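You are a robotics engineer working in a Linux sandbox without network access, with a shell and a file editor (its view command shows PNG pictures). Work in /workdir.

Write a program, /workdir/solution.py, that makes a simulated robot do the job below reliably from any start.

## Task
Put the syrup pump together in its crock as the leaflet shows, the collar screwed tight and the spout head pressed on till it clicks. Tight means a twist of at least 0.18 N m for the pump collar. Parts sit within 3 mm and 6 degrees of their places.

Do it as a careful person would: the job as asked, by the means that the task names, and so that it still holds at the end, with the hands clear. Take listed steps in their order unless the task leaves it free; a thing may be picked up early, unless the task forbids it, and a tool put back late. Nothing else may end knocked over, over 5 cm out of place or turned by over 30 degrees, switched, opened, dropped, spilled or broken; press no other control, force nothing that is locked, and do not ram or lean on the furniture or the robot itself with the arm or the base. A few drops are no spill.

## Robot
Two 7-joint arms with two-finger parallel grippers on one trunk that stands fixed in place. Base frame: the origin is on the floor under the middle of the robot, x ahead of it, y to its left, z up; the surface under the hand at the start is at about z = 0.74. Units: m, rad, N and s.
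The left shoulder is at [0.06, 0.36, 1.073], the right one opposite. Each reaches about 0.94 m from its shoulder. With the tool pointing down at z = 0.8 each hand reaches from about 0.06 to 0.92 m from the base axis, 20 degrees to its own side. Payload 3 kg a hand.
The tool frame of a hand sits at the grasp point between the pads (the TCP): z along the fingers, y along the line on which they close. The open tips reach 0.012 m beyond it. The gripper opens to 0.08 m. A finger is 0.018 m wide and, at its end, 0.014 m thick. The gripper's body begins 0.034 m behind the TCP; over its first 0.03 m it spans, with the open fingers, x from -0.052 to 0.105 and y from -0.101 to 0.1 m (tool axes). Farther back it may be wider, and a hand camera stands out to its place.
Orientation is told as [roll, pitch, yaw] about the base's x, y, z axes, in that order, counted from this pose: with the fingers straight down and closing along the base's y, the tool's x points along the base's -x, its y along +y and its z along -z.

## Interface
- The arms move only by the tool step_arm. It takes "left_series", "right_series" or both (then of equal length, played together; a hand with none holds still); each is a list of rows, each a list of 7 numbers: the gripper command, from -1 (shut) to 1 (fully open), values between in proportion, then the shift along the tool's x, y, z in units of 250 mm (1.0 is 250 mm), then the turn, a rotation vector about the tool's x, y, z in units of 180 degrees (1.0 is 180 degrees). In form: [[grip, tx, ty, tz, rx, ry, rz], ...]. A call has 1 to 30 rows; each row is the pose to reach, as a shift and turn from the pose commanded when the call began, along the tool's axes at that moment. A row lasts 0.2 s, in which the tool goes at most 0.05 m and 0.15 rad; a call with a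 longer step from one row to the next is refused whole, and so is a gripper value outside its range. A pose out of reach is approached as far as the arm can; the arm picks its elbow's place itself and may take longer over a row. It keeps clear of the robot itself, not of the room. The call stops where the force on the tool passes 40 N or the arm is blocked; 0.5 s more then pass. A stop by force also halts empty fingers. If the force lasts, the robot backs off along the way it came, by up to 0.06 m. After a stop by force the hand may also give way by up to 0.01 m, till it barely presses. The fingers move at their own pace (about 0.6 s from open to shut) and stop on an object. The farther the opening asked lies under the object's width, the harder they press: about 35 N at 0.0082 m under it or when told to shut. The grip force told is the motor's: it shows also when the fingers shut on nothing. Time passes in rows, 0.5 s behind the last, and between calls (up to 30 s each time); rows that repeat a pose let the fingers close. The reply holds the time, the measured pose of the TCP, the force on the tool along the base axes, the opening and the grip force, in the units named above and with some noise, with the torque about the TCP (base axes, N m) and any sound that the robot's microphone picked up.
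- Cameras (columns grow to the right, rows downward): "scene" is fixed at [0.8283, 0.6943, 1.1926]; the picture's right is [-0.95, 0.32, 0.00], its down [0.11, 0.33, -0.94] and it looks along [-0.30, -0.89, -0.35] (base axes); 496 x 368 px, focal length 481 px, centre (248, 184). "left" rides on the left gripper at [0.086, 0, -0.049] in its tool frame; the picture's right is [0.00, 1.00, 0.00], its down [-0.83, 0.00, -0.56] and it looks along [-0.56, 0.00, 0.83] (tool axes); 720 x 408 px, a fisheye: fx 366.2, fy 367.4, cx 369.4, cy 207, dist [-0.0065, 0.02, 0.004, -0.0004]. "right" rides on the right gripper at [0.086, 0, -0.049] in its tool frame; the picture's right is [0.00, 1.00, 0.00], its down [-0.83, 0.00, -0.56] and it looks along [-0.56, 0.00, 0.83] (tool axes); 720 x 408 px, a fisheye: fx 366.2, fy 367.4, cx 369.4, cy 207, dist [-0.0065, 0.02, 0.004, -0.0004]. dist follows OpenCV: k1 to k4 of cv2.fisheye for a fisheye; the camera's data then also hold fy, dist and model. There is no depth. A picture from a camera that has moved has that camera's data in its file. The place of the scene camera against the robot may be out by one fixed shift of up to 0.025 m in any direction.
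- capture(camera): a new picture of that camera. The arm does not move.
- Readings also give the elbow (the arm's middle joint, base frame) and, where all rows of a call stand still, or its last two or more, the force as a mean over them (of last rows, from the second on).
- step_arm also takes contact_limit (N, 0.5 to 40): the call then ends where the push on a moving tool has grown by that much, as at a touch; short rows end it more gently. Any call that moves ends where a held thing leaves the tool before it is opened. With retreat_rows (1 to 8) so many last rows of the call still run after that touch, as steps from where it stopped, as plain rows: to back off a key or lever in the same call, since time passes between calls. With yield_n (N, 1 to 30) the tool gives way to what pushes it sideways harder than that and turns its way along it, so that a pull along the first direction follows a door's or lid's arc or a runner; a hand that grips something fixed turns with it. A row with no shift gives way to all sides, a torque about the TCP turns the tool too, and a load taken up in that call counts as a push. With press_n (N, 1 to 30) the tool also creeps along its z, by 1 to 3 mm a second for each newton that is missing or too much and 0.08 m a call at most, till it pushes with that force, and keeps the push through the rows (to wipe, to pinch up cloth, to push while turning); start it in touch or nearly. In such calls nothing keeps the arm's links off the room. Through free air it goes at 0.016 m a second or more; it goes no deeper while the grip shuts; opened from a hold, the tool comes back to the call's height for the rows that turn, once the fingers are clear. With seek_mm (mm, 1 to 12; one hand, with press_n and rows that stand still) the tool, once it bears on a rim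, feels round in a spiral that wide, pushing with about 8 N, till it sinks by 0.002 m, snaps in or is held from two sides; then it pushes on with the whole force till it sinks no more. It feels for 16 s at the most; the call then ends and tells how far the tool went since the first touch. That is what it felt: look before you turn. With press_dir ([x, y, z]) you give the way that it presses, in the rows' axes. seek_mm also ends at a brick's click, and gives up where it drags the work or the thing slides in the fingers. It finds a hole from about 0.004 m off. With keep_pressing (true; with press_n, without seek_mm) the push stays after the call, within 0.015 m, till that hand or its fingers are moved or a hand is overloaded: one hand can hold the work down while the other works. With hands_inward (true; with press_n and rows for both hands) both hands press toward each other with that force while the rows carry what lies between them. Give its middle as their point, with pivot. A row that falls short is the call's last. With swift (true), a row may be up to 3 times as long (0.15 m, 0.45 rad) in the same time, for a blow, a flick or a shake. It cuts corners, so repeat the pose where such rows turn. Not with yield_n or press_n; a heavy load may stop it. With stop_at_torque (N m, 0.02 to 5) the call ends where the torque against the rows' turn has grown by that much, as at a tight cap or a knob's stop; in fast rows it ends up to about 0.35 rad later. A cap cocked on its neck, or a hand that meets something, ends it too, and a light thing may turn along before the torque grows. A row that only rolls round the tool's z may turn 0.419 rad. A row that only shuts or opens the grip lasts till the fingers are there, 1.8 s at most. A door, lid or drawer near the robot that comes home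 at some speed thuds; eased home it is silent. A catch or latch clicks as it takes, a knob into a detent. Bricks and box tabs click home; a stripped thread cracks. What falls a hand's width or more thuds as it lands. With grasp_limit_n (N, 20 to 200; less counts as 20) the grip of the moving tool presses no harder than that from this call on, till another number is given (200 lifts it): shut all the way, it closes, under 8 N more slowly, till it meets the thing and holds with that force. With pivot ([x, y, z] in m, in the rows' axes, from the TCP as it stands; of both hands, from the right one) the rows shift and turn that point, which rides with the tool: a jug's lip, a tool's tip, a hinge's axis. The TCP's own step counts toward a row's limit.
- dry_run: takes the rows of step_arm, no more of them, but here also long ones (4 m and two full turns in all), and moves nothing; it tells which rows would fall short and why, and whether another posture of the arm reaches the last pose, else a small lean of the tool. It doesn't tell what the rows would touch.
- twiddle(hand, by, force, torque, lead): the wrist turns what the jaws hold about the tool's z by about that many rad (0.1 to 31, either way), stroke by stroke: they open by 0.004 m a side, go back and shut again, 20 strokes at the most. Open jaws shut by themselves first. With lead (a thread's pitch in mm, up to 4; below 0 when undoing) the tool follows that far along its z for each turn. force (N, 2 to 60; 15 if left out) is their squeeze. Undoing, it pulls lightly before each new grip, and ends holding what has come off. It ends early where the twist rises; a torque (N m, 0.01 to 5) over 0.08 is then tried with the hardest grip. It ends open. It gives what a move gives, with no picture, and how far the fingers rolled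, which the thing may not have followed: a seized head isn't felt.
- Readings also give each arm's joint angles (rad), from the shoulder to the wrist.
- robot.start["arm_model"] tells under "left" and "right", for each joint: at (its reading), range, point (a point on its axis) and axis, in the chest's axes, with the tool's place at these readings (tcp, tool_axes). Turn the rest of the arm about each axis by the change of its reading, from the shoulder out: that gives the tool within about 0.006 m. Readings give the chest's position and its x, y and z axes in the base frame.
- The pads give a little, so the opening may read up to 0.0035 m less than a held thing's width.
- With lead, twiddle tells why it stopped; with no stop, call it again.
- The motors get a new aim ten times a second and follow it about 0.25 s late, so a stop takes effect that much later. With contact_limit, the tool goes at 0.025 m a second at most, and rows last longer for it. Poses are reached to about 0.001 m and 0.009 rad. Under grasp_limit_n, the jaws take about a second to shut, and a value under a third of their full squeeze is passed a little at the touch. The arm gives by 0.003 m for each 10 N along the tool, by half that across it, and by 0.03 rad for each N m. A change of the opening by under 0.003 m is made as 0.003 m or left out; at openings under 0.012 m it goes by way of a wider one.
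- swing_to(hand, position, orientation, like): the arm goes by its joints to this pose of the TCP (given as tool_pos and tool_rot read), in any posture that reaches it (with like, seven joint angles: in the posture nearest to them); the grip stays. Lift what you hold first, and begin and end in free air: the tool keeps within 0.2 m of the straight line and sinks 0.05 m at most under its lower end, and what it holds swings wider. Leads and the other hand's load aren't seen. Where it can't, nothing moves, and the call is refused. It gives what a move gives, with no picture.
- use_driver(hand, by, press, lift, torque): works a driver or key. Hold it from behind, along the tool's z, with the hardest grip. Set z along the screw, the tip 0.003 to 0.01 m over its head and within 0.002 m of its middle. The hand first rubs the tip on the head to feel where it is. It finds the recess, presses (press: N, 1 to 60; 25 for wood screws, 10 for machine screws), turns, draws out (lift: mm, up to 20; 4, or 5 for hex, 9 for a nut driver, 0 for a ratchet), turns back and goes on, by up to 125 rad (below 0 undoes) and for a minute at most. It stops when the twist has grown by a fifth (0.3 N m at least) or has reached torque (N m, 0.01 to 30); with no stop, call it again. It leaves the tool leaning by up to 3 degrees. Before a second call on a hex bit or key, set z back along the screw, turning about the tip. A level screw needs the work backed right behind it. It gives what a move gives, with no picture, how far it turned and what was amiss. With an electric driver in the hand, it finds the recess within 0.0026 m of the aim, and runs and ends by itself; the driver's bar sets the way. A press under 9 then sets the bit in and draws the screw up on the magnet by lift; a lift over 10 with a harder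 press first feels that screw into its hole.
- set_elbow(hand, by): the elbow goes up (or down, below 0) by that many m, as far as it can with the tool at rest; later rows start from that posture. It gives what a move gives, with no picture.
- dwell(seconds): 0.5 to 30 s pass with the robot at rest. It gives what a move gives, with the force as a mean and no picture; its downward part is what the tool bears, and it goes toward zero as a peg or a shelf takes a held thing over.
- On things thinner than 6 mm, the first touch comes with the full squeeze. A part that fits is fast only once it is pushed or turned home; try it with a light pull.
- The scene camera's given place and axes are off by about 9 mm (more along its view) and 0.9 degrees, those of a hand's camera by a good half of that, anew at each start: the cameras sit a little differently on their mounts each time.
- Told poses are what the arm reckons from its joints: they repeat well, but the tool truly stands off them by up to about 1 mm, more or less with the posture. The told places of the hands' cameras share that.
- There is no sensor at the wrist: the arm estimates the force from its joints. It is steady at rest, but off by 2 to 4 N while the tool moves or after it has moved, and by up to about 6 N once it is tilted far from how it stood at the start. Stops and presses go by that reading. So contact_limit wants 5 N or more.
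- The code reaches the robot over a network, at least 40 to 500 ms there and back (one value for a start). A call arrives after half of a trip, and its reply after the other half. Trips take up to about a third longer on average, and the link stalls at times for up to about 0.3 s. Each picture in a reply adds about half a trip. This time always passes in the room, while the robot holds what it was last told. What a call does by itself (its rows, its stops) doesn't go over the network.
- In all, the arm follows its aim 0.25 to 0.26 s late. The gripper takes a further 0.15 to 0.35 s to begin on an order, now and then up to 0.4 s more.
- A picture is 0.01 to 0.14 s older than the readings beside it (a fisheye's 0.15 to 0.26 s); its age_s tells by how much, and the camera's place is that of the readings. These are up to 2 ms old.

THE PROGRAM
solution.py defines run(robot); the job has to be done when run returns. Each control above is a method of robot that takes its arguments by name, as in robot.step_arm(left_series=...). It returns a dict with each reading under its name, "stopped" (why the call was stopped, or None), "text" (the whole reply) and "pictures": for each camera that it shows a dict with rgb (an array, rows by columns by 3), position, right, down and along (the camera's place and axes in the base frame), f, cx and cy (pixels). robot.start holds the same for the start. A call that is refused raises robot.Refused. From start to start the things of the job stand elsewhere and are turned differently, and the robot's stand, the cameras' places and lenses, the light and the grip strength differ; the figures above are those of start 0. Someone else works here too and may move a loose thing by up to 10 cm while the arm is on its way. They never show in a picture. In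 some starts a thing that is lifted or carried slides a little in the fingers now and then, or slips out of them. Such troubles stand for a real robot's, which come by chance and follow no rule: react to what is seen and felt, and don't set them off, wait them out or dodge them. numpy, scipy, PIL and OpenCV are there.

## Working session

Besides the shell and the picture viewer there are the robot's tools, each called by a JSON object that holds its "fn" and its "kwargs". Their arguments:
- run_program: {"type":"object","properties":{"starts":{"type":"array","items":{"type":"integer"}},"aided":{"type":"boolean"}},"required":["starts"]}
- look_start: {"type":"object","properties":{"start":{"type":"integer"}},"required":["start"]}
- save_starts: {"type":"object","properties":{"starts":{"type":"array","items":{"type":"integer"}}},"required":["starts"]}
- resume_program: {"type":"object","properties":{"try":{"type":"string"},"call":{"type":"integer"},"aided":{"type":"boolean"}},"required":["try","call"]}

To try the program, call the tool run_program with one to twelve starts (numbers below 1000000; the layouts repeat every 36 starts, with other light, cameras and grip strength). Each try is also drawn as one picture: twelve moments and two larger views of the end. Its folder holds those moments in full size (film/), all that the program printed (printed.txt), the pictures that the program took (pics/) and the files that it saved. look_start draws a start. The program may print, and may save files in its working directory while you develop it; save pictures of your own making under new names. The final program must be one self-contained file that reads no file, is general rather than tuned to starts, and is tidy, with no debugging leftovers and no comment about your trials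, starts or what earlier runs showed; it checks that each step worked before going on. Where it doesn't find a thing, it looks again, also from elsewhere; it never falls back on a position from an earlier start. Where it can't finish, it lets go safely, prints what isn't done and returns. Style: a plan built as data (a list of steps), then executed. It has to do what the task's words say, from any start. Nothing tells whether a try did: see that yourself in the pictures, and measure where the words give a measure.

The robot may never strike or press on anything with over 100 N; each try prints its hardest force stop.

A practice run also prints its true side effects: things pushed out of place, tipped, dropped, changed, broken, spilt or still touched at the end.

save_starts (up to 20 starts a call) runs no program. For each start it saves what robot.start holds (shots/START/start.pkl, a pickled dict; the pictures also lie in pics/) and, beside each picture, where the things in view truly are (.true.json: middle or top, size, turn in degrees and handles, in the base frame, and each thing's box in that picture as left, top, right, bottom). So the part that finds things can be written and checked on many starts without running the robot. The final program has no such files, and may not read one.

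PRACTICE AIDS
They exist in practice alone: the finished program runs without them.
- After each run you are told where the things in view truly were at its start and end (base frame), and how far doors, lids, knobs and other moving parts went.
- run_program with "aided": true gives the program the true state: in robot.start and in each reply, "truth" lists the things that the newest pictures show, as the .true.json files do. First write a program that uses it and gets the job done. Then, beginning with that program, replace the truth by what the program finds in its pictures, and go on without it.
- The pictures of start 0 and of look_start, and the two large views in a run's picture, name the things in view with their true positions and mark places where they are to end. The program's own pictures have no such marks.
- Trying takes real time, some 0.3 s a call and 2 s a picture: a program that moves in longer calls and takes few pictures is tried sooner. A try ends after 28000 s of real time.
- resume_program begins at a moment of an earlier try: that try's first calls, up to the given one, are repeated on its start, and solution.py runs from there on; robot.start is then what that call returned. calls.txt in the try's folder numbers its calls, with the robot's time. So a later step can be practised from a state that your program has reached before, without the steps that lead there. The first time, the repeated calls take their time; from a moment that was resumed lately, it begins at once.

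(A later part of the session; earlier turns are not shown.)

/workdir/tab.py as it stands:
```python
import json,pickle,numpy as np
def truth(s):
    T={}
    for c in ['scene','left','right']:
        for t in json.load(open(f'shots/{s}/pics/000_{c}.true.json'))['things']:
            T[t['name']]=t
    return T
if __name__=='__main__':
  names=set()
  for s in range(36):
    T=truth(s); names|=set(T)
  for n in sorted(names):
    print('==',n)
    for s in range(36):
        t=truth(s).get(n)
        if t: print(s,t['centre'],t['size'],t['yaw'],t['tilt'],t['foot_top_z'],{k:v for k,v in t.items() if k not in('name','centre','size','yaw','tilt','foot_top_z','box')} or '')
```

View /workdir/pics/sheet_scene0.png

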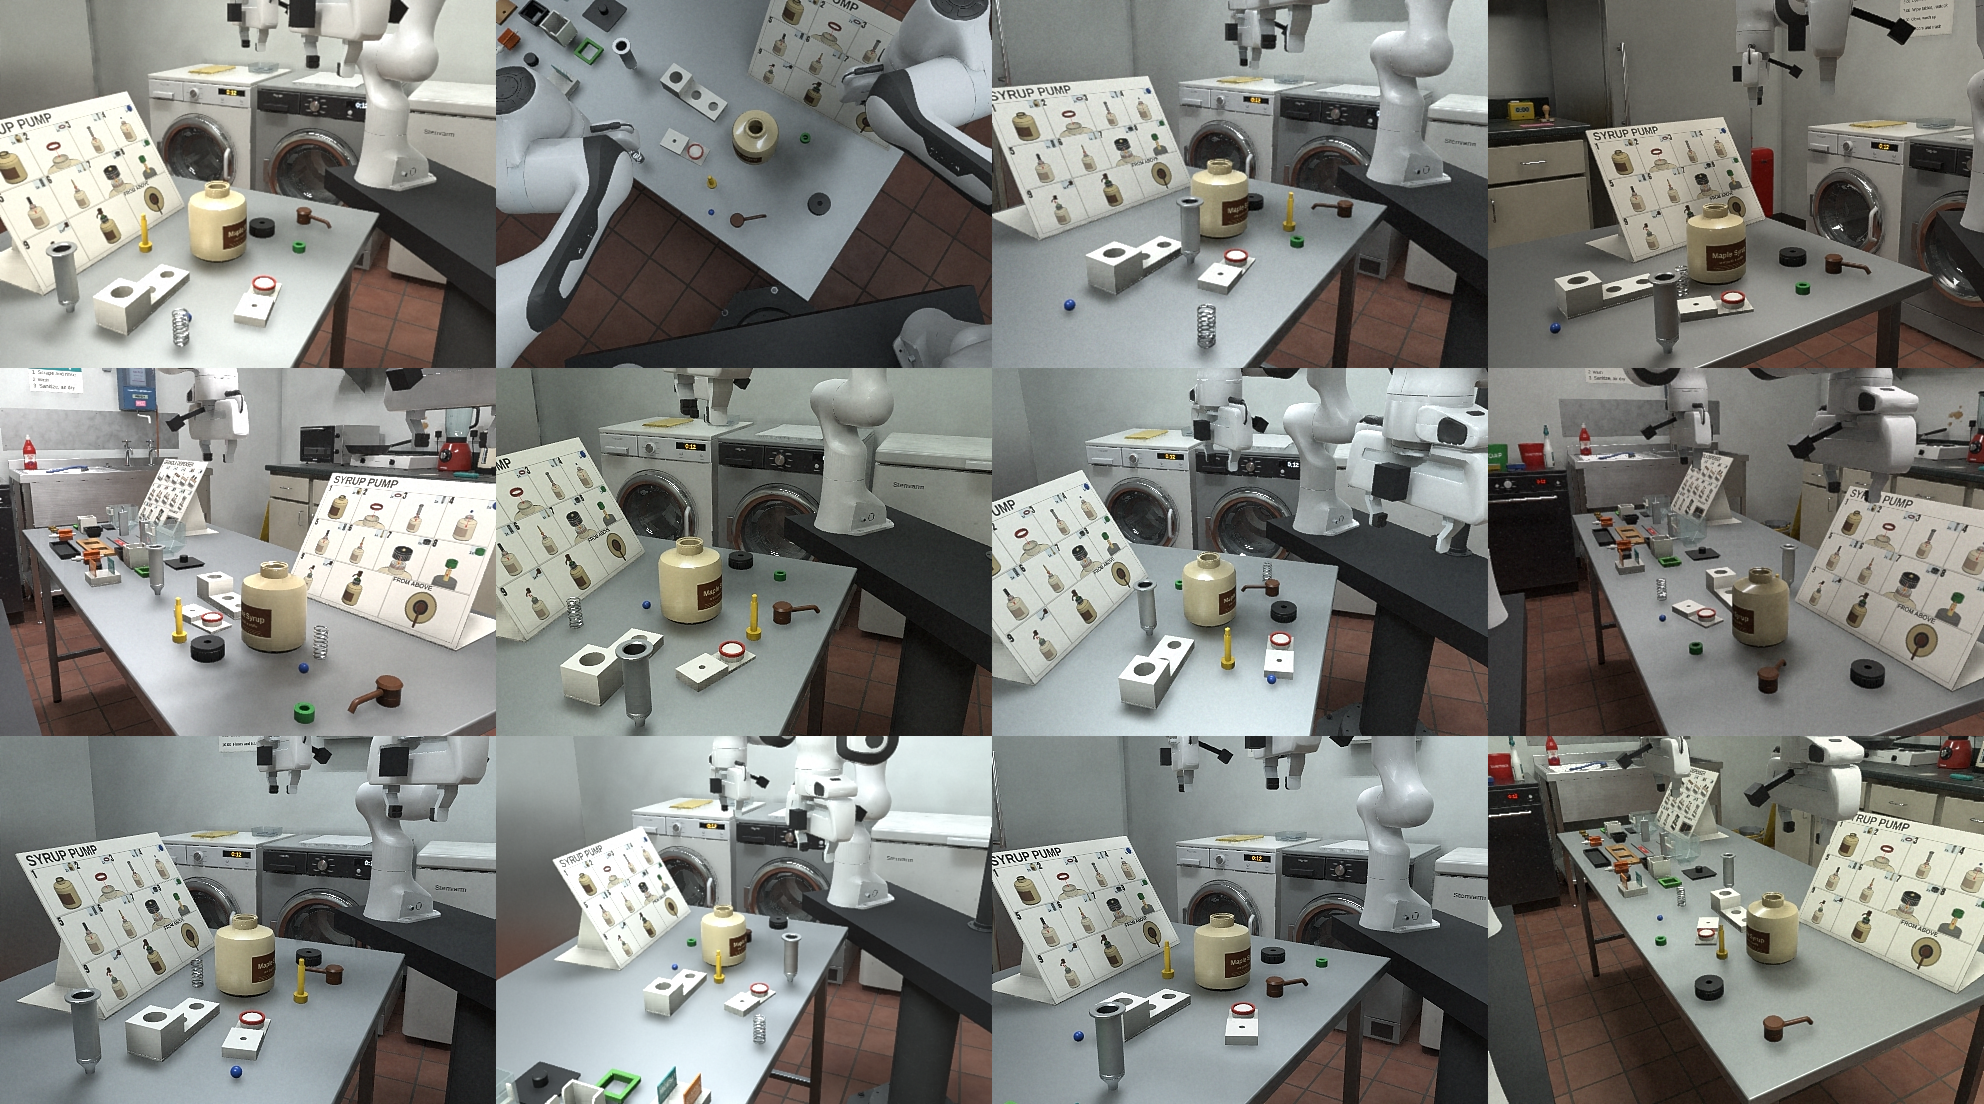

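```bash
cd /workdir; python3 - <<'E'
from tab import truth
import numpy as np,pickle
N=['syrup crock','syrup pump leaflet','drying block','valve rest','neck seal','pump barrel','valve ball','pump spring','pump plunger','pump collar','portion ring','spout head']
print('   ',' '.join(f'{n[-12:]:>16}' for n in N))
for s in range(36):
    T=truth(s)
    print(f'{s:2d} ',' '.join((f"{T[n]['centre'][0]:5.2f},{T[n]['centre'][1]:5.2f},{T[n]['yaw']:4.0f}" if n in T else ' '*16) for n in N))
for n in N:
    print(n,{(tuple(truth(s)[n]['size']),tuple(truth(s)[n]['foot_top_z']),truth(s)[n]['tilt']) for s in range(36) if n in truth(s)})
for s in range(36):
    d=pickle.load(open(f'shots/{s}/start.pkl','rb'))
    p=d['pictures']
    print(s,d['left_tool_pos'],d['right_tool_pos'],d['left_tool_rot'],d['chest position'],p['scene']['position'],p['scene']['f'],p['left']['f'],p['left']['cx'],p['left']['rgb'].shape,p['right']['f'],p['left'].get('model'))
E
```

```text
         syrup crock     pump leaflet     drying block       valve rest        neck seal      pump barrel       valve ball      pump spring     pump plunger      pump collar     portion ring       spout head
 0   0.60,-0.11,-135                                    0.59, 0.09,-125  0.57, 0.06,-125  0.88, 0.01,-125  0.71, 0.10, 151  0.73, 0.14,  23  0.74,-0.15,-150  0.49,-0.15, -26  0.45,-0.05,  19  0.37,-0.15,-152
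 1   0.60,-0.04,-135  0.73,-0.27,-130  0.76, 0.10,-135  0.62, 0.14,-128  0.60, 0.12,-128  0.87, 0.25, -23  0.45, 0.10, -41  0.61, 0.26, 152  0.52, 0.09,-162  0.42,-0.17,  34  0.59,-0.17, -33  0.41, 0.01,   1
 2   0.60,-0.11,-135  0.84,-0.32,-140  0.76, 0.03,-135  0.62, 0.08,-126  0.60, 0.05,-126  0.68, 0.02, 145  0.86, 0.13,-150  0.69, 0.24, 145  0.47,-0.07, 151  0.51,-0.21,-141  0.47,-0.00,  25  0.34,-0.14,  62
 3   0.67, 0.04,-135  0.82,-0.23,-123                   0.65, 0.18,-154  0.62, 0.17,-154  0.68, 0.32,  83  0.87, 0.29, -52  0.71, 0.13,  67  0.66,-0.10,  36  0.53,-0.05,  50  0.51, 0.09,  72  0.42,-0.00,-109
 4   0.55, 0.00, -90  0.85, 0.03, -83  0.57, 0.20, -90  0.48, 0.15, -79  0.49, 0.12, -79  0.47, 0.35,  50  0.52,-0.12,-144  0.58,-0.09, 151  0.41, 0.09, -30  0.43, 0.01, -13  0.45,-0.21, -31  0.54,-0.24, -88
 5   0.60,-0.04,-135  0.82,-0.26,-130  0.76, 0.10,-135  0.62, 0.15,-158  0.59, 0.14,-158  0.76, 0.23,  86  0.68,-0.08,  60  0.80,-0.06, -24  0.53, 0.09, -96  0.43,-0.20, 100  0.38,-0.10,-123  0.44, 0.06, -97
 6   0.60,-0.04,-135  0.88,-0.19,-135  0.76, 0.10,-135  0.56, 0.16,-127  0.54, 0.14,-127  0.74,-0.03, 139  0.61, 0.21,   8  0.41,-0.11,-159  0.65, 0.14,-170  0.47, 0.05, 167  0.61,-0.18, 168  0.46,-0.06,  61
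 7   0.60, 0.05, -90  0.87,-0.03, -85  0.62, 0.26, -90  0.51, 0.19, -70  0.53, 0.16, -70  0.78, 0.26, -47  0.44, 0.19, 121  0.47, 0.32,  -8  0.70, 0.16,-158  0.69,-0.17,  83  0.46, 0.04, -17  0.55,-0.10, 128
 8   0.64, 0.00,-135  0.83,-0.17,-132                   0.70, 0.19,-122  0.68, 0.16,-122  0.93, 0.20,-104  0.75, 0.28,  26  0.72,-0.04,  40  0.57, 0.10,-173  0.46,-0.08, 124  0.56,-0.07, 152  0.49, 0.02,  47
 9   0.60,-0.11,-135  0.79,-0.36,-131  0.76, 0.03,-135  0.62, 0.12,-150  0.60, 0.10,-150  0.50, 0.07, 113  0.73,-0.09,  72  0.67, 0.25, -77  0.66, 0.00, 120  0.38,-0.25,  48  0.65,-0.22, 156  0.53,-0.21,  45
10   0.60,-0.04,-135  0.86,-0.21,-129  0.76, 0.10,-135  0.61, 0.17,-106  0.60, 0.14,-106  0.82, 0.30,-104  0.87, 0.15,  16  0.59,-0.17, 116  0.70,-0.09,-172  0.46,-0.14,  58  0.37,-0.08,   4  0.49, 0.04, -79
11   0.65,-0.10, -90  0.92,-0.18, -80  0.67, 0.10, -90  0.57, 0.06,-120  0.55, 0.03,-120  0.74, 0.28, -80  0.49, 0.19, -55  0.58, 0.25,  97  0.55,-0.06, -84  0.47,-0.17, 163  0.45, 0.07,-145  0.53,-0.34,  81
12   0.64, 0.00,-135  0.74,-0.22,-140                   0.75, 0.21,-137  0.73, 0.19,-137  0.87, 0.23, -58  0.50, 0.16,   0  0.60, 0.23,  91  0.59, 0.10, 145  0.53,-0.10, 102  0.54, 0.11, 120  0.58,-0.15, 135
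13   0.64,-0.07,-135  0.81,-0.32,-131                   0.70, 0.07,-134  0.68, 0.05,-134  0.90, 0.03, -90  0.77, 0.13, 147  0.92, 0.12,-153  0.57, 0.16,  52  0.49,-0.04, 154  0.61, 0.09, -42  0.47,-0.13,-137
14   0.67,-0.11,-135  0.84,-0.38,-137  0.83, 0.03,-135  0.76, 0.09,-137  0.73, 0.07,-137  0.89, 0.19,  -3  0.62, 0.12,  58  0.43,-0.06,-168  0.82,-0.15,-114  0.42,-0.18, -37  0.55,-0.22, 135  0.57, 0.03,  14
15   0.60,-0.04,-135  0.74,-0.28,-139  0.76, 0.10,-135  0.62, 0.13,-144  0.59, 0.12,-144  0.83, 0.01,-172  0.67, 0.28, 116  0.87, 0.06, 120  0.66,-0.11,  60  0.57,-0.16, -50  0.51, 0.04, -83  0.38, 0.01, 142
16   0.64,-0.07,-135  0.84,-0.28,-126  0.80, 0.06,-135  0.61, 0.10,-124  0.59, 0.07,-124  0.50, 0.00, 139  0.75, 0.19, -64  0.71, 0.09, -79  0.68, 0.04,  64  0.51,-0.27,-128  0.72,-0.12, -27  0.51,-0.12,-158
17   0.60,-0.05, -90                   0.62, 0.15, -90  0.46, 0.15,-106  0.45, 0.12,-106  0.41, 0.02,  -2  0.47,-0.08,  65  0.56, 0.18, 153  0.55, 0.27,-140  0.69,-0.28, -62  0.42,-0.11,-108  0.52,-0.30, -25
18   0.60,-0.11,-135  0.81,-0.31,-132                   0.72, 0.09,-139  0.70, 0.07,-139  0.77, 0.20, 179  0.58,-0.01,  73  0.66, 0.17, 157  0.72,-0.20, -90  0.61,-0.28,   2  0.43,-0.26,-172  0.35,-0.18, -49
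19   0.64,-0.07,-135  0.78,-0.32,-138                   0.57, 0.13,-122  0.55, 0.10,-122  0.57, 0.01,-138  0.84,-0.01,  19  0.50, 0.04,-144  0.71, 0.20,  69  0.51,-0.24,-147  0.53,-0.10, -17  0.39,-0.19,-155
20   0.60,-0.04,-135  0.69,-0.25,-135  0.76, 0.10,-135  0.53, 0.14,-116  0.52, 0.11,-116  0.89, 0.07, -62  0.81, 0.23, -15  0.57, 0.06,   7  0.42, 0.06,-115  0.45,-0.22, -81  0.56,-0.12, 152  0.36,-0.13, -56
21   0.50, 0.05, -90  0.79, 0.05, -90  0.52, 0.26, -90  0.32, 0.21,-114  0.31, 0.18,-114  0.37, 0.39, 112  0.30, 0.04,  74  0.35, 0.04,-100  0.60, 0.02, 159  0.54,-0.17,-106  0.61,-0.06, 100  0.43,-0.17, -99
22   0.60,-0.11,-135  0.80,-0.31,-128  0.76, 0.03,-135  0.66, 0.07,-139  0.63, 0.05,-139  0.65, 0.20,-120  0.85,-0.01, 173  0.76, 0.20,-117  0.45,-0.08, -50  0.55,-0.29, -79  0.52,-0.02, 175  0.44,-0.14,  50
23   0.60,-0.11,-135  0.69,-0.33,-139                   0.53, 0.06,-137  0.51, 0.04,-137  0.87, 0.16, -29  0.63,-0.03,-175  0.58,-0.21,  37  0.79,-0.06,  -7  0.42,-0.31, 103  0.41,-0.09,  64  0.37,-0.16, 132
24   0.64,-0.07,-135  0.84,-0.27,-129  0.79, 0.06,-135  0.59, 0.11,-146  0.56, 0.09,-146  0.71,-0.01,  30  0.79,-0.04, 139  0.76,-0.13, 149  0.59,-0.22,  86  0.52,-0.13, -52  0.49,-0.20, 140  0.44,-0.01, 174
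25   0.60, 0.05, -90                   0.62, 0.26, -90  0.43, 0.21,-102  0.43, 0.18,-102  0.72, 0.21,  56  0.55,-0.06,  60  0.47, 0.03, 114  0.58,-0.14,  25  0.69,-0.08,  31  0.45,-0.03,  71  0.45,-0.12,  65
26   0.60,-0.11,-135  0.80,-0.23,-134  0.76, 0.03,-135  0.67, 0.10,-129  0.65, 0.08,-129  0.52, 0.01, -34  0.59, 0.12,  23  0.57, 0.05,-177  0.70,-0.14, -59  0.46,-0.33, -25  0.44,-0.22,  83  0.36,-0.15, 175
27   0.64, 0.00,-135  0.82,-0.25,-139  0.80, 0.13,-135  0.69, 0.24,-109  0.68, 0.21,-109  0.73, 0.15,  41  0.50, 0.07, -25  0.84, 0.26, -25  0.78, 0.22,-146  0.54,-0.27, 128  0.31,-0.03, -67  0.42,-0.14, -65
28   0.67, 0.04,-135                                    0.76, 0.23,-127  0.74, 0.21,-127  0.59, 0.16,-115  0.68,-0.09, 125  0.73, 0.34, -67  0.49, 0.12, -63  0.52,-0.17, 147  0.82, 0.03, -61  0.44,-0.05,   7
29   0.50,-0.05, -90  0.81,-0.02, -84  0.52, 0.15, -90  0.41, 0.18,-100  0.40, 0.15,-100  0.32, 0.23,   0  0.46,-0.14,  27  0.59, 0.01, -26  0.30, 0.04, 129  0.63,-0.18, -24  0.41,-0.27, 124  0.35,-0.16,  90
30   0.67, 0.04,-135  0.86,-0.17,-121                   0.72, 0.24,-112  0.71, 0.21,-112  0.90, 0.17, 108  0.57, 0.22, -39  0.53, 0.09, 117  0.82, 0.36, -17  0.52,-0.14,-167  0.63, 0.17, 151  0.54,-0.01,-163
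31   0.60,-0.11,-135  0.81,-0.32,-139                   0.66, 0.09,-146  0.63, 0.07,-146  0.53, 0.08,  11  0.45, 0.00,  72  0.64, 0.17, -21  0.55,-0.22, 141  0.46,-0.23, -80  0.60,-0.22, -46  0.40,-0.10,-102
32   0.50, 0.30, -90  0.79, 0.34, -77  0.55, 0.49,-105  0.35, 0.46, -88  0.35, 0.42, -88  0.43, 0.59, 123  0.42, 0.39,  -7  0.61, 0.36, -47  0.49, 0.42,  37  0.31, 0.22, -16  0.43, 0.16,  93  0.33, 0.33, 104
33   0.60,-0.04,-135  0.74,-0.31,-131  0.76, 0.10,-135  0.64, 0.13,-137  0.61, 0.10,-137  0.74,-0.05, -39  0.42, 0.06, 134  0.58,-0.22, -54  0.48, 0.03,-120  0.34,-0.05,-114  0.68,-0.11,   2  0.53,-0.17, -88
34   0.60,-0.04,-135  0.77,-0.25,-149                   0.61, 0.20,-121  0.60, 0.17,-121  0.76, 0.27,  28  0.56,-0.11, -96  0.50, 0.05, 101  0.83, 0.21, 115  0.48,-0.25, -87  0.48,-0.02,  -1  0.43,-0.10, 166
35   0.67,-0.11,-135                   0.83, 0.03,-135  0.79, 0.09,-135  0.76, 0.06,-135  0.58,-0.05,-163  0.74, 0.20,  90  0.85,-0.12, 101  0.69, 0.02,-165  0.78,-0.16,-130  0.52,-0.12, -40  0.44,-0.10, -51
syrup crock {((0.112, 0.112, 0.138), (0.74, 0.878), 0)}
syrup pump leaflet {((0.42, 0.193, 0.265), (0.74, 1.005), 0)}
drying block {((0.17, 0.06, 0.05), (0.74, 0.79), 0)}
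valve rest {((0.12, 0.05, 0.021), (0.74, 0.761), 0)}
neck seal {((0.041, 0.041, 0.006), (0.756, 0.762), 0)}
pump barrel {((0.045, 0.045, 0.112), (0.74, 0.852), 0)}
valve ball {((0.016, 0.016, 0.016), (0.74, 0.756), 0)}
pump spring {((0.024, 0.023, 0.05), (0.74, 0.79), 0)}
pump plunger {((0.025, 0.025, 0.079), (0.74, 0.819), 0)}
pump collar {((0.055, 0.055, 0.024), (0.74, 0.764), 0)}
portion ring {((0.026, 0.026, 0.015), (0.74, 0.755), 0)}
spout head {((0.036, 0.092, 0.031), (0.74, 0.771), 0)}
0 [0.5122, 0.1317, 1.1261] [0.4672, -0.2898, 1.1185] [0.0, -0.002, 0.002] [-0.0001, 0.0, 1.073] [0.8283 0.6943 1.1926] 481.0 366.2 369.4 (408, 720, 3) 366.2 fisheye
1 [0.5366, 0.2859, 1.0473] [0.5578, -0.2673, 1.0532] [0.0, 0.0, 0.0] [-0.0001, 0.0001, 1.0729] [0.2862 0.073  1.7876] 423.1 366.2 369.4 (408, 720, 3) 366.2 fisheye
2 [0.5943, 0.2054, 1.1078] [0.4989, -0.297, 1.0528] [0.0, 0.0, 0.0] [0.0001, 0.0001, 1.0731] [0.7651 0.7433 1.1213] 460.0 366.2 369.4 (408, 720, 3) 366.2 fisheye
3 [0.4711, 0.226, 1.1023] [0.6322, -0.2599, 1.0569] [0.0, 0.0, 0.0] [-0.0, 0.0002, 1.0729] [0.4909 0.9492 1.1087] 505.5 366.2 369.4 (408, 720, 3) 366.2 fisheye
4 [0.584, 0.2644, 1.0489] [0.6305, -0.2584, 1.084] [0.0, 0.0, -0.002] [0.0001, 0.0001, 1.0729] [ 0.1153 -0.6549  1.0771] 471.5 366.2 369.4 (408, 720, 3) 366.2 fisheye
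5 [0.6624, 0.2148, 1.1267] [0.4906, -0.2786, 1.0648] [0.0, 0.0, 0.0] [-0.0, 0.0001, 1.0731] [0.8634 0.7504 1.1731] 505.5 366.2 369.4 (408, 720, 3) 366.2 fisheye
6 [0.5202, 0.3648, 1.0519] [0.5333, -0.1066, 1.0534] [0.0, 0.0, 0.002] [0.0001, -0.0001, 1.0731] [0.9421 0.7106 1.2348] 437.9 366.2 369.4 (408, 720, 3) 366.2 fisheye
7 [0.5547, 0.3301, 1.0647] [0.6623, -0.1279, 1.0559] [0.0, 0.0, -0.001] [-0.0, 0.0, 1.073] [ 0.2215 -0.6776  1.1585] 450.9 366.2 369.4 (408, 720, 3) 366.2 fisheye
8 [0.4748, 0.2483, 1.0767] [0.4934, -0.1626, 1.105] [0.0, -0.001, 0.0] [-0.0001, -0.0001, 1.073] [0.914  0.8505 1.1055] 495.7 366.2 369.4 (408, 720, 3) 366.2 fisheye
9 [0.4946, 0.137, 1.0645] [0.508, -0.285, 1.0843] [0.0, 0.002, 0.0] [0.0004, -0.0001, 1.073] [0.9796 1.0028 1.2965] 505.5 366.2 369.4 (408, 720, 3) 366.2 fisheye
10 [0.5535, 0.1783, 1.1293] [0.636, -0.262, 1.1243] [0.0, 0.0, 0.002] [-0.0, -0.0001, 1.073] [0.7937 0.862  1.1181] 505.5 366.2 369.4 (408, 720, 3) 366.2 fisheye
11 [0.5358, 0.174, 1.0689] [0.6169, -0.2396, 1.0496] [0.0, 0.0, -0.002] [0.0001, 0.0, 1.073] [ 0.1972 -0.7984  1.235 ] 441.6 366.2 369.4 (408, 720, 3) 366.2 fisheye
12 [0.4843, 0.2284, 1.0869] [0.611, -0.1794, 1.0364] [0.002, 0.0, 0.0] [0.0001, -0.0001, 1.0731] [-0.525  -0.1929  1.2499] 505.5 366.2 369.4 (408, 720, 3) 366.2 fisheye
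13 [0.5376, 0.2824, 1.0519] [0.6138, -0.2361, 1.1075] [0.0, 0.0, 0.0] [-0.0, -0.0002, 1.0731] [0.6892 0.9314 1.0727] 505.5 366.2 369.4 (408, 720, 3) 366.2 fisheye
14 [0.622, 0.2347, 1.0923] [0.5006, -0.2422, 1.0748] [0.0, 0.0, 0.0] [-0.0, 0.0001, 1.073] [0.8644 0.8434 1.1267] 505.5 366.2 369.4 (408, 720, 3) 366.2 fisheye
15 [0.6134, 0.3313, 1.0721] [0.5206, -0.1908, 1.0512] [0.0, 0.0, -0.002] [-0.0001, 0.0001, 1.073] [-0.2076 -0.1197  1.2285] 439.1 366.2 369.4 (408, 720, 3) 366.2 fisheye
16 [0.589, 0.221, 1.0989] [0.5148, -0.2267, 1.1127] [0.0, 0.0, 0.002] [0.0, 0.0001, 1.0729] [0.7696 0.7405 1.1138] 466.3 366.2 369.4 (408, 720, 3) 366.2 fisheye
17 [0.5564, 0.2964, 1.0408] [0.4857, -0.1783, 1.114] [0.0, 0.0, 0.0] [0.0001, -0.0001, 1.0729] [ 0.3379 -0.7645  1.1725] 425.1 366.2 369.4 (408, 720, 3) 366.2 fisheye
18 [0.5173, 0.1601, 1.1067] [0.5045, -0.3793, 1.106] [0.0, 0.0, 0.002] [0.0, -0.0, 1.0728] [0.9629 0.6628 1.1192] 492.7 366.2 369.4 (408, 720, 3) 366.2 fisheye
19 [0.463, 0.2259, 1.0244] [0.5339, -0.2802, 1.0775] [0.0, 0.002, 0.0] [-0.0001, 0.0002, 1.073] [1.1431 0.9351 1.2806] 505.5 366.2 369.4 (408, 720, 3) 366.2 fisheye
20 [0.5009, 0.2303, 1.0459] [0.5442, -0.2088, 1.0753] [0.0, 0.0, 0.002] [-0.0001, 0.0001, 1.0731] [0.7663 0.8422 1.2016] 451.1 366.2 369.4 (408, 720, 3) 366.2 fisheye
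21 [0.5502, 0.3232, 1.088] [0.5953, -0.2462, 1.0347] [0.0, 0.0, 0.0] [0.0, 0.0, 1.0729] [ 0.2726 -0.7154  1.1012] 444.4 366.2 369.4 (408, 720, 3) 366.2 fisheye
22 [0.6497, 0.1511, 1.0364] [0.5649, -0.3793, 1.1339] [0.0, 0.002, 0.0] [0.0001, -0.0, 1.0728] [ 0.012  -0.5433  1.2249] 502.8 366.2 369.4 (408, 720, 3) 366.2 fisheye
23 [0.406, 0.0599, 1.0476] [0.4384, -0.3108, 1.1222] [0.0, 0.0, 0.0] [0.0001, -0.0001, 1.0729] [-0.2575 -0.0814  1.2033] 505.5 366.2 369.4 (408, 720, 3) 366.2 fisheye
24 [0.6339, 0.1988, 1.1057] [0.5263, -0.2352, 1.0292] [0.0, 0.0, 0.0] [0.0, 0.0001, 1.0731] [0.7029 0.742  1.1511] 505.5 366.2 369.4 (408, 720, 3) 366.2 fisheye
25 [0.5945, 0.2981, 1.081] [0.4719, -0.211, 1.0558] [0.0, 0.0, 0.0] [0.0001, 0.0, 1.073] [ 0.028  -0.9677  1.2403] 505.5 366.2 369.4 (408, 720, 3) 366.2 fisheye
26 [0.5897, 0.1869, 1.0463] [0.5951, -0.3351, 1.0588] [0.0, 0.0, 0.002] [-0.0, -0.0, 1.0731] [0.6734 0.7202 1.1018] 505.5 366.2 369.4 (408, 720, 3) 366.2 fisheye
27 [0.531, 0.324, 1.0245] [0.6042, -0.2385, 1.1034] [0.0, 0.0, 0.0] [0.0, -0.0, 1.0732] [-0.1416 -0.0563  1.2699] 413.4 366.2 369.4 (408, 720, 3) 366.2 fisheye
28 [0.5571, 0.3095, 1.1268] [0.5013, -0.1439, 1.0666] [0.0, 0.0, 0.0] [-0.0001, 0.0, 1.0729] [-0.129  -0.216   1.1547] 486.8 366.2 369.4 (408, 720, 3) 366.2 fisheye
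29 [0.5731, 0.2468, 1.0961] [0.5261, -0.2996, 1.1312] [0.0, 0.0, 0.0] [-0.0001, 0.0001, 1.073] [ 0.2265 -0.8125  1.0988] 488.2 366.2 369.4 (408, 720, 3) 366.2 fisheye
30 [0.5379, 0.3823, 1.0491] [0.4805, -0.0667, 1.0375] [-0.002, 0.0, 0.0] [-0.0, -0.0, 1.0731] [0.7903 0.9076 1.2278] 480.8 366.2 369.4 (408, 720, 3) 366.2 fisheye
31 [0.407, 0.0538, 1.0887] [0.4301, -0.2904, 1.0259] [0.0, 0.0, 0.0] [0.0001, -0.0001, 1.0731] [-0.2416 -0.1041  1.2175] 505.5 366.2 369.4 (408, 720, 3) 366.2 fisheye
32 [0.3609, 0.4435, 1.0973] [0.5726, 0.0359, 1.0389] [0.0, 0.002, 0.0] [0.0001, -0.0, 1.0727] [-0.1037  0.9475  1.1277] 505.5 366.2 369.4 (408, 720, 3) 366.2 fisheye
33 [0.4862, 0.2759, 1.061] [0.5622, -0.2476, 1.0595] [-0.002, 0.0, 0.002] [-0.0, 0.0001, 1.0729] [-0.323  -0.1055  1.1159] 505.5 366.2 369.4 (408, 720, 3) 366.2 fisheye
34 [0.5683, 0.2855, 1.1196] [0.5677, -0.2082, 1.0857] [0.0, 0.0, 0.0] [0.0, -0.0001, 1.0731] [-0.1721 -0.1156  1.1862] 466.5 366.2 369.4 (408, 720, 3) 366.2 fisheye
35 [0.5614, 0.2462, 1.033] [0.4881, -0.1894, 1.0758] [0.0, 0.0, 0.0] [0.0, -0.0001, 1.0729] [0.8101 1.1097 1.2436] 505.5 366.2 369.4 (408, 720, 3) 366.2 fisheye
```

```bash
cd /workdir; mkdir -p dev; cat > dev/base0.py <<'E'
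import numpy as np, cv2, pickle
from scipy.spatial.transform import Rotation as Rot
R0=np.diag([-1.,1.,-1.])
def rpy2R(r): return Rot.from_euler('xyz',r).as_matrix()@R0
def R2rpy(R): return Rot.from_matrix(R@R0).as_euler('xyz')
CAMP=np.array([0.086,0,-0.049])
CAMA=np.array([-0.5627,0,0.8267])
class Bot:
    def __init__(s,robot):
        s.r=robot; s.last=robot.start; s.grip={'left':1.,'right':1.}; s.n=0
    def pose(s,h): return np.array(s.last[h+'_tool_pos']),rpy2R(s.last[h+'_tool_rot'])
    def move(s,h,p,R=None,step=0.04,astep=0.13,**kw):
        p=np.array(p,float)
        for _ in range(6):
            p0,R0_=s.pose(h)
            R_=R0_ if R is None else R
            d=R0_.T@(p-p0); w=Rot.from_matrix(R0_.T@R_).as_rotvec()
            n=max(1,int(np.ceil(max(np.linalg.norm(d)/step,np.linalg.norm(w)/astep))))
            rows=[[s.grip[h],*(d*k/n/0.25),*(w*k/n/np.pi)] for k in range(1,min(n,30)+1)]
            s.last=s.r.step_arm(**{h+'_series':rows},**kw)
            if n<=30 or s.last['stopped']: break
        return s.last
    def cap(s,h,name):
        r=s.r.capture(camera=h); p=r['pictures'][h]
        pickle.dump(dict(pic=p,pos=s.last.get(h+'_tool_pos'),rot=s.last.get(h+'_tool_rot')),open(name+'.pkl','wb'))
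        cv2.imwrite(name+'.png',p['rgb'][...,::-1]); return p
    def look(s,h,target,dist,pitch=0.,yaw=0.):
        R=rpy2R([0,pitch,yaw]); c=np.array(target)-dist*(R@CAMA)
        return s.move(h,c-R@CAMP,R)
E
cat dev/base0.py > solution.py; cat >> solution.py <<'E'
def run(robot):
    b=Bot(robot)
    b.move('left',[0.45,0.45,1.15])
    print(b.last['text'],b.last['pictures'].keys())
    u=np.array([np.cos(np.radians(97)),np.sin(np.radians(97)),0]); c=np.array([0.85,0.028,0.885])
    b.look('right',c,0.36,pitch=-0.45,yaw=0.12); print(b.last['text']); b.cap('right','leaf_all')
    for i,(a,z,dx) in enumerate([(0.1,0.95,0.03),(-0.1,0.95,0.03),(-0.1,0.88,-0.01),(0.1,0.88,-0.01),(0.1,0.82,-0.04),(-0.1,0.82,-0.04)]):
        t=c+a*u; t[2]=z; t[0]+=dx
        b.look('right',t+np.array([0,0,0.015]),0.2,pitch=-0.3,yaw=0.12); print(b.last['stopped'],b.last['right_tool_pos']); b.cap('right',f'leaf_{i}')
E
```

```text
(no output)
```

{"fn": "run_program", "kwargs": {"starts": [4]}}

```text
start 4: the program ran to its end; ended at 18 s after 15 calls; force stops 0; side effects: none; picture: runs/004_start4/film.png
truly, at the start (base frame, m): neck seal middle [0.489, 0.115, 0.759], turned -79.0 degrees; pump barrel middle [0.47, 0.351, 0.796], turned 50.0 degrees; valve ball middle [0.524, -0.119, 0.748], turned -144.0 degrees; pump spring middle [0.581, -0.089, 0.765], turned 151.0 degrees; pump plunger middle [0.411, 0.086, 0.779], turned -30.0 degrees; portion ring middle [0.451, -0.214, 0.747], turned -31.0 degrees; pump collar middle [0.428, 0.009, 0.752], turned -13.0 degrees; spout head middle [0.544, -0.242, 0.755], turned -88.0 degrees; drying block middle [0.57, 0.205, 0.765], turned -90.0 degrees; valve rest middle [0.483, 0.146, 0.75], turned -79.0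 degrees; syrup crock middle [0.55, 0.0, 0.809], turned -90.0 degrees; hopper seal middle [0.508, 0.516, 0.747], turned -90.0 degrees; teal muesli card middle [0.412, 0.515, 0.771], turned -90.0 degrees; syrup pump leaflet middle [0.854, 0.028, 0.873], turned -83.0 degrees; hopper lid middle [0.626, 0.558, 0.754], turned -90.0 degrees; orange granola card middle [0.368, 0.515, 0.771], turned -90.0 degrees
truly, at the end (base frame, m): neck seal middle [0.489, 0.115, 0.759], turned -79.0 degrees; pump barrel middle [0.47, 0.351, 0.796], turned 50.0 degrees; valve ball middle [0.524, -0.119, 0.748], turned -144.0 degrees; pump spring middle [0.581, -0.089, 0.765], turned 151.0 degrees; pump plunger middle [0.411, 0.086, 0.779], turned -30.0 degrees; portion ring middle [0.451, -0.214, 0.747], turned -31.0 degrees; pump collar middle [0.428, 0.009, 0.752], turned -13.0 degrees; spout head middle [0.544, -0.242, 0.755], turned -88.0 degrees; syrup pump leaflet middle [0.854, 0.028, 0.873], turned -83.0 degrees; syrup crock middle [0.55, 0.0, 0.809], turned -90.0 degrees; teal muesli card middle [0.412, 0.515, 0.771], turned -90.0 degrees; orange granola card middle [0.368, 0.515, 0.771], turned -90.0 degrees; drying block middle [0.57, 0.205, 0.765], turned -90.0 degrees; card holder middle [0.39, 0.515, 0.751], turned -90.0 degrees; valve rest middle [0.483, 0.146, 0.75], turned -79.0 degrees; hopper seal middle [0.508, 0.516, 0.747], turned -90.0 degrees
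clock: 2.8
left_tool_pos: [0.45, 0.4497, 1.15]
left_tool_rot: [0.0, 0.0, -0.002]
left_wrist_force: [0.0, -0.1, -0.6]
left_moment: [0.03, -0.03, 0.17]
left_opening: 0.0799
left_gripper_force: 0.0
left_joint angles: [-0.031, -0.508, -0.164, 2.365, -0.084, 1.279, -0.152]
left_elbow: [-0.0231, 0.3711, 1.3892]
right_tool_pos: [0.6305, -0.2585, 1.084]
right_tool_rot: [0.0, 0.0, 0.0]
right_wrist_force: [-1.3, 0.9, -0.4]
right_moment: [-0.06, -0.11, 0.0]
right_opening: 0.0799
right_gripper_force: 0.1
right_joint angles: [0.089, 0.086, 0.089, 1.929, -0.009, 1.127, 0.182]
right_elbow: [0.1681, -0.3431, 1.3809]
left joints allow a turn about the tool's z of: [4.363, -2.443]
chest position: [-0.0, 0.0001, 1.0729]
chest axes: [[1.0, 0.0, 0.0], [0.0, 1.0, 0.0], [0.0, 0.0, 1.0]] dict_keys([])
clock: 4.9
left_tool_pos: [0.4499, 0.4495, 1.1501]
left_tool_rot: [0.0, 0.0, -0.002]
left_wrist_force: [0.3, -1.1, 0.3]
left_moment: [0.11, 0.01, 0.09]
left_opening: 0.0799
left_gripper_force: 0.0
left_joint angles: [-0.031, -0.508, -0.164, 2.365, -0.084, 1.279, -0.152]
left_elbow: [-0.0231, 0.3711, 1.3892]
right_tool_pos: [0.6384, 0.0028, 1.0576]
right_tool_rot: [-0.005, -0.448, 0.122]
right_wrist_force: [-1.5, 2.4, -0.6]
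right_moment: [-0.27, -0.02, -0.09]
right_opening: 0.0799
right_gripper_force: 0.1
right_joint angles: [0.391, 0.255, 0.206, 1.902, -0.431, 0.627, 0.763]
right_elbow: [0.1992, -0.2839, 1.358]
right joints allow a turn about the tool's z of: [1.396, -4.538]
chest position: [0.0001, -0.0001, 1.0729]
chest axes: [[1.0, 0.0, 0.0], [0.0, 1.0, 0.0002], [0.0, -0.0002, 1.0]]
None [0.7721, 0.0952, 1.0674]
None [0.832, -0.0768, 1.0688]
None [0.7931, -0.0795, 0.9979]
None [0.7682, 0.1109, 0.9974]
None [0.7389, 0.1203, 0.9389]
None [0.7626, -0.0777, 0.9382]
```

```bash
cd /workdir; ls runs/004_start4 runs/004_start4/*/; cat runs/004_start4/calls.txt; python3 - <<'E'
from PIL import Image
import glob,os
d=os.path.dirname(glob.glob('/workdir/runs/004_start4/**/leaf_all.png',recursive=True)[0])
Image.open(d+'/leaf_all.png').rotate(180).resize((1440,816),Image.LANCZOS).save('pics/a.png')
im=Image.new('RGB',(1440,408*3))
for k,i in enumerate([0,1,3,2,4,5]):
    im.paste(Image.open(f'{d}/leaf_{i}.png').rotate(180),((k%2)*720,(k//2)*408))
im.save('pics/b.png')
E
```

```text
runs/004_start4:
calls.txt
film
film.png
leaf_0.pkl
leaf_0.png
leaf_1.pkl
leaf_1.png
leaf_2.pkl
leaf_2.png
leaf_3.pkl
leaf_3.png
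leaf_4.pkl
leaf_4.png
leaf_5.pkl
leaf_5.png
leaf_all.pkl
leaf_all.png
pics
printed.txt
solution.py

runs/004_start4/film/:
00_0s.png
01_0s.png
02_5s.png
03_5s.png
04_5s.png
05_11s.png
06_11s.png
07_18s.png
08_18s.png
09_18s.png
10_18s.png
11_18s.png

runs/004_start4/pics/:
000_left.json
000_left.png
000_right.json
000_right.png
000_scene.json
000_scene.png
003_right.json
003_right.png
006_right.json
006_right.png
008_right.json
008_right.png
011_right.json
011_right.png
013_right.json
013_right.png
015_right.json
015_right.png
018_right.json
018_right.png
1 2.8 s step_arm
2 4.9 s step_arm
3 5.1 s capture
4 7.1 s step_arm
5 7.3 s capture
6 9.3 s step_arm
7 9.4 s capture
8 10.9 s step_arm
9 11.0 s capture
10 13.2 s step_arm
11 13.3 s capture
12 14.7 s step_arm
13 14.9 s capture
14 17.7 s step_arm
15 17.8 s capture
```

View /workdir/pics/a.png

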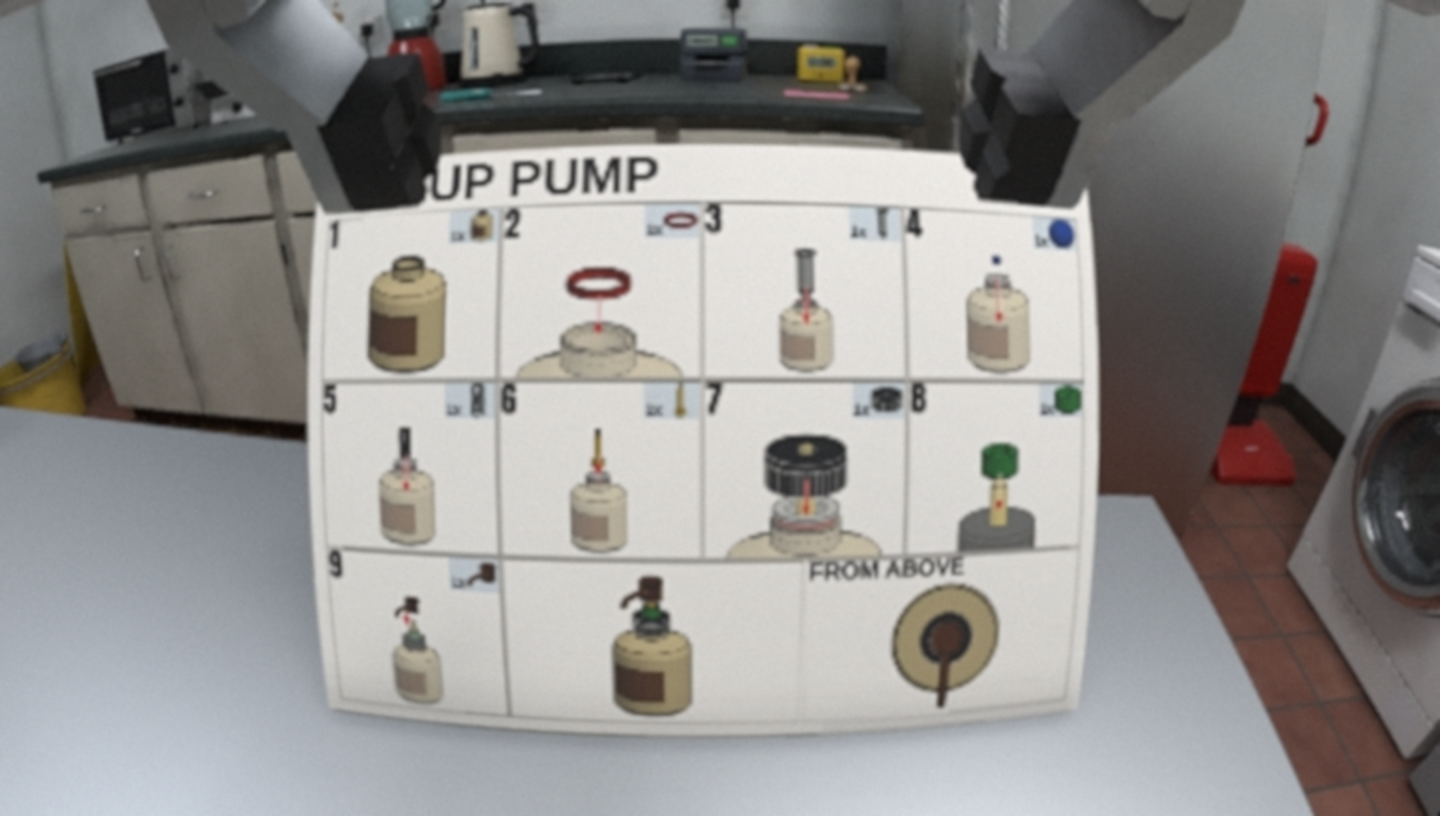

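View /workdir/pics/b.png

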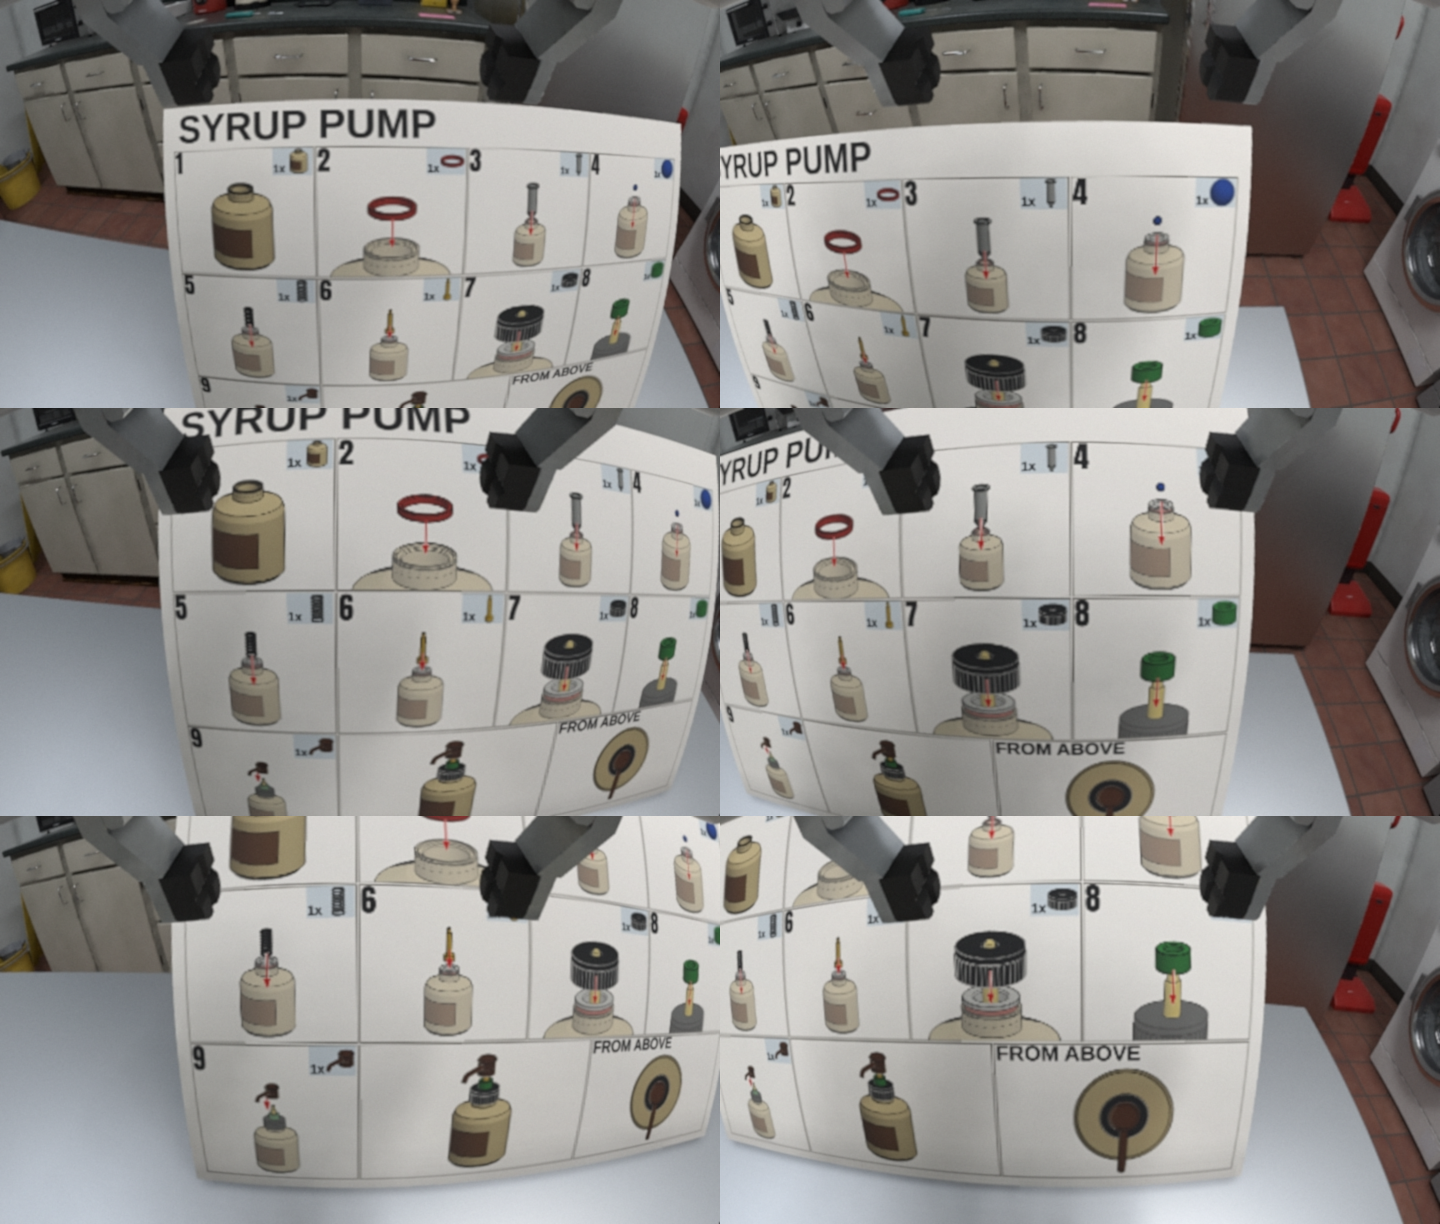

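```bash
cd /workdir; cat dev/base0.py > solution.py; cat >> solution.py <<'E'
def run(robot):
    b=Bot(robot)
    T={t['name']:t for t in robot.start['truth']}
    print(robot.start['truth'])
    b.move('right',[0.45,-0.45,1.15])
    P={'seal':[0.489, 0.115, 0.759],'barrel':[0.47, 0.351, 0.796],'ball':[0.524, -0.119, 0.748],'spring':[0.581, -0.089, 0.765],'plunger':[0.411, 0.086, 0.779],'ring':[0.451, -0.214, 0.747],'collar':[0.428, 0.009, 0.752],'spout':[0.544, -0.242, 0.755],'crock':[0.55,0,0.87]}
    def view(h,n,tag,dist,pitch,yaw):
        R=rpy2R([0,pitch,yaw]); c=np.array(P[n])-dist*(R@CAMA); p=c-R@CAMP
        q=b.pose(h)[0].copy(); q[2]=max(q[2],0.97); b.move(h,q)
        b.move(h,[p[0],p[1],max(p[2],0.97)],R); b.move(h,p,R,contact_limit=12) if 0 else b.move(h,p,R)
        print(n,tag,b.last['stopped'],b.last[h+'_tool_pos']); b.cap(h,n+'_'+tag)
    view('left','barrel','side',0.2,-0.45,0)
    view('left','barrel','top',0.19,0.55,0)
    view('left','seal','top',0.13,0.3,-0.9)
    view('left','plunger','side',0.17,-0.45,-0.9)
    view('left','plunger','top',0.14,0.3,-1.0)
    view('left','crock','side',0.17,-0.45,0)
    view('left','crock','top',0.11,0.55,0)
    view('left','crock','mid',0.13,0.,0)
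    b.move('left',[0.5,0.1,1.1]); b.move('left',[0.45,0.45,1.15],rpy2R([0,0,0]))
    view('right','collar','top',0.14,0.3,1.2)
    view('right','ring','top',0.11,0.3,0)
    view('right','ring','side',0.14,-0.35,0)
    view('right','spout','top',0.13,0.4,0)
    view('right','spout','side',0.16,-0.35,1.4)
    view('right','spring','side',0.2,-0.3,0.3)
E
```

```text
(no output)
```

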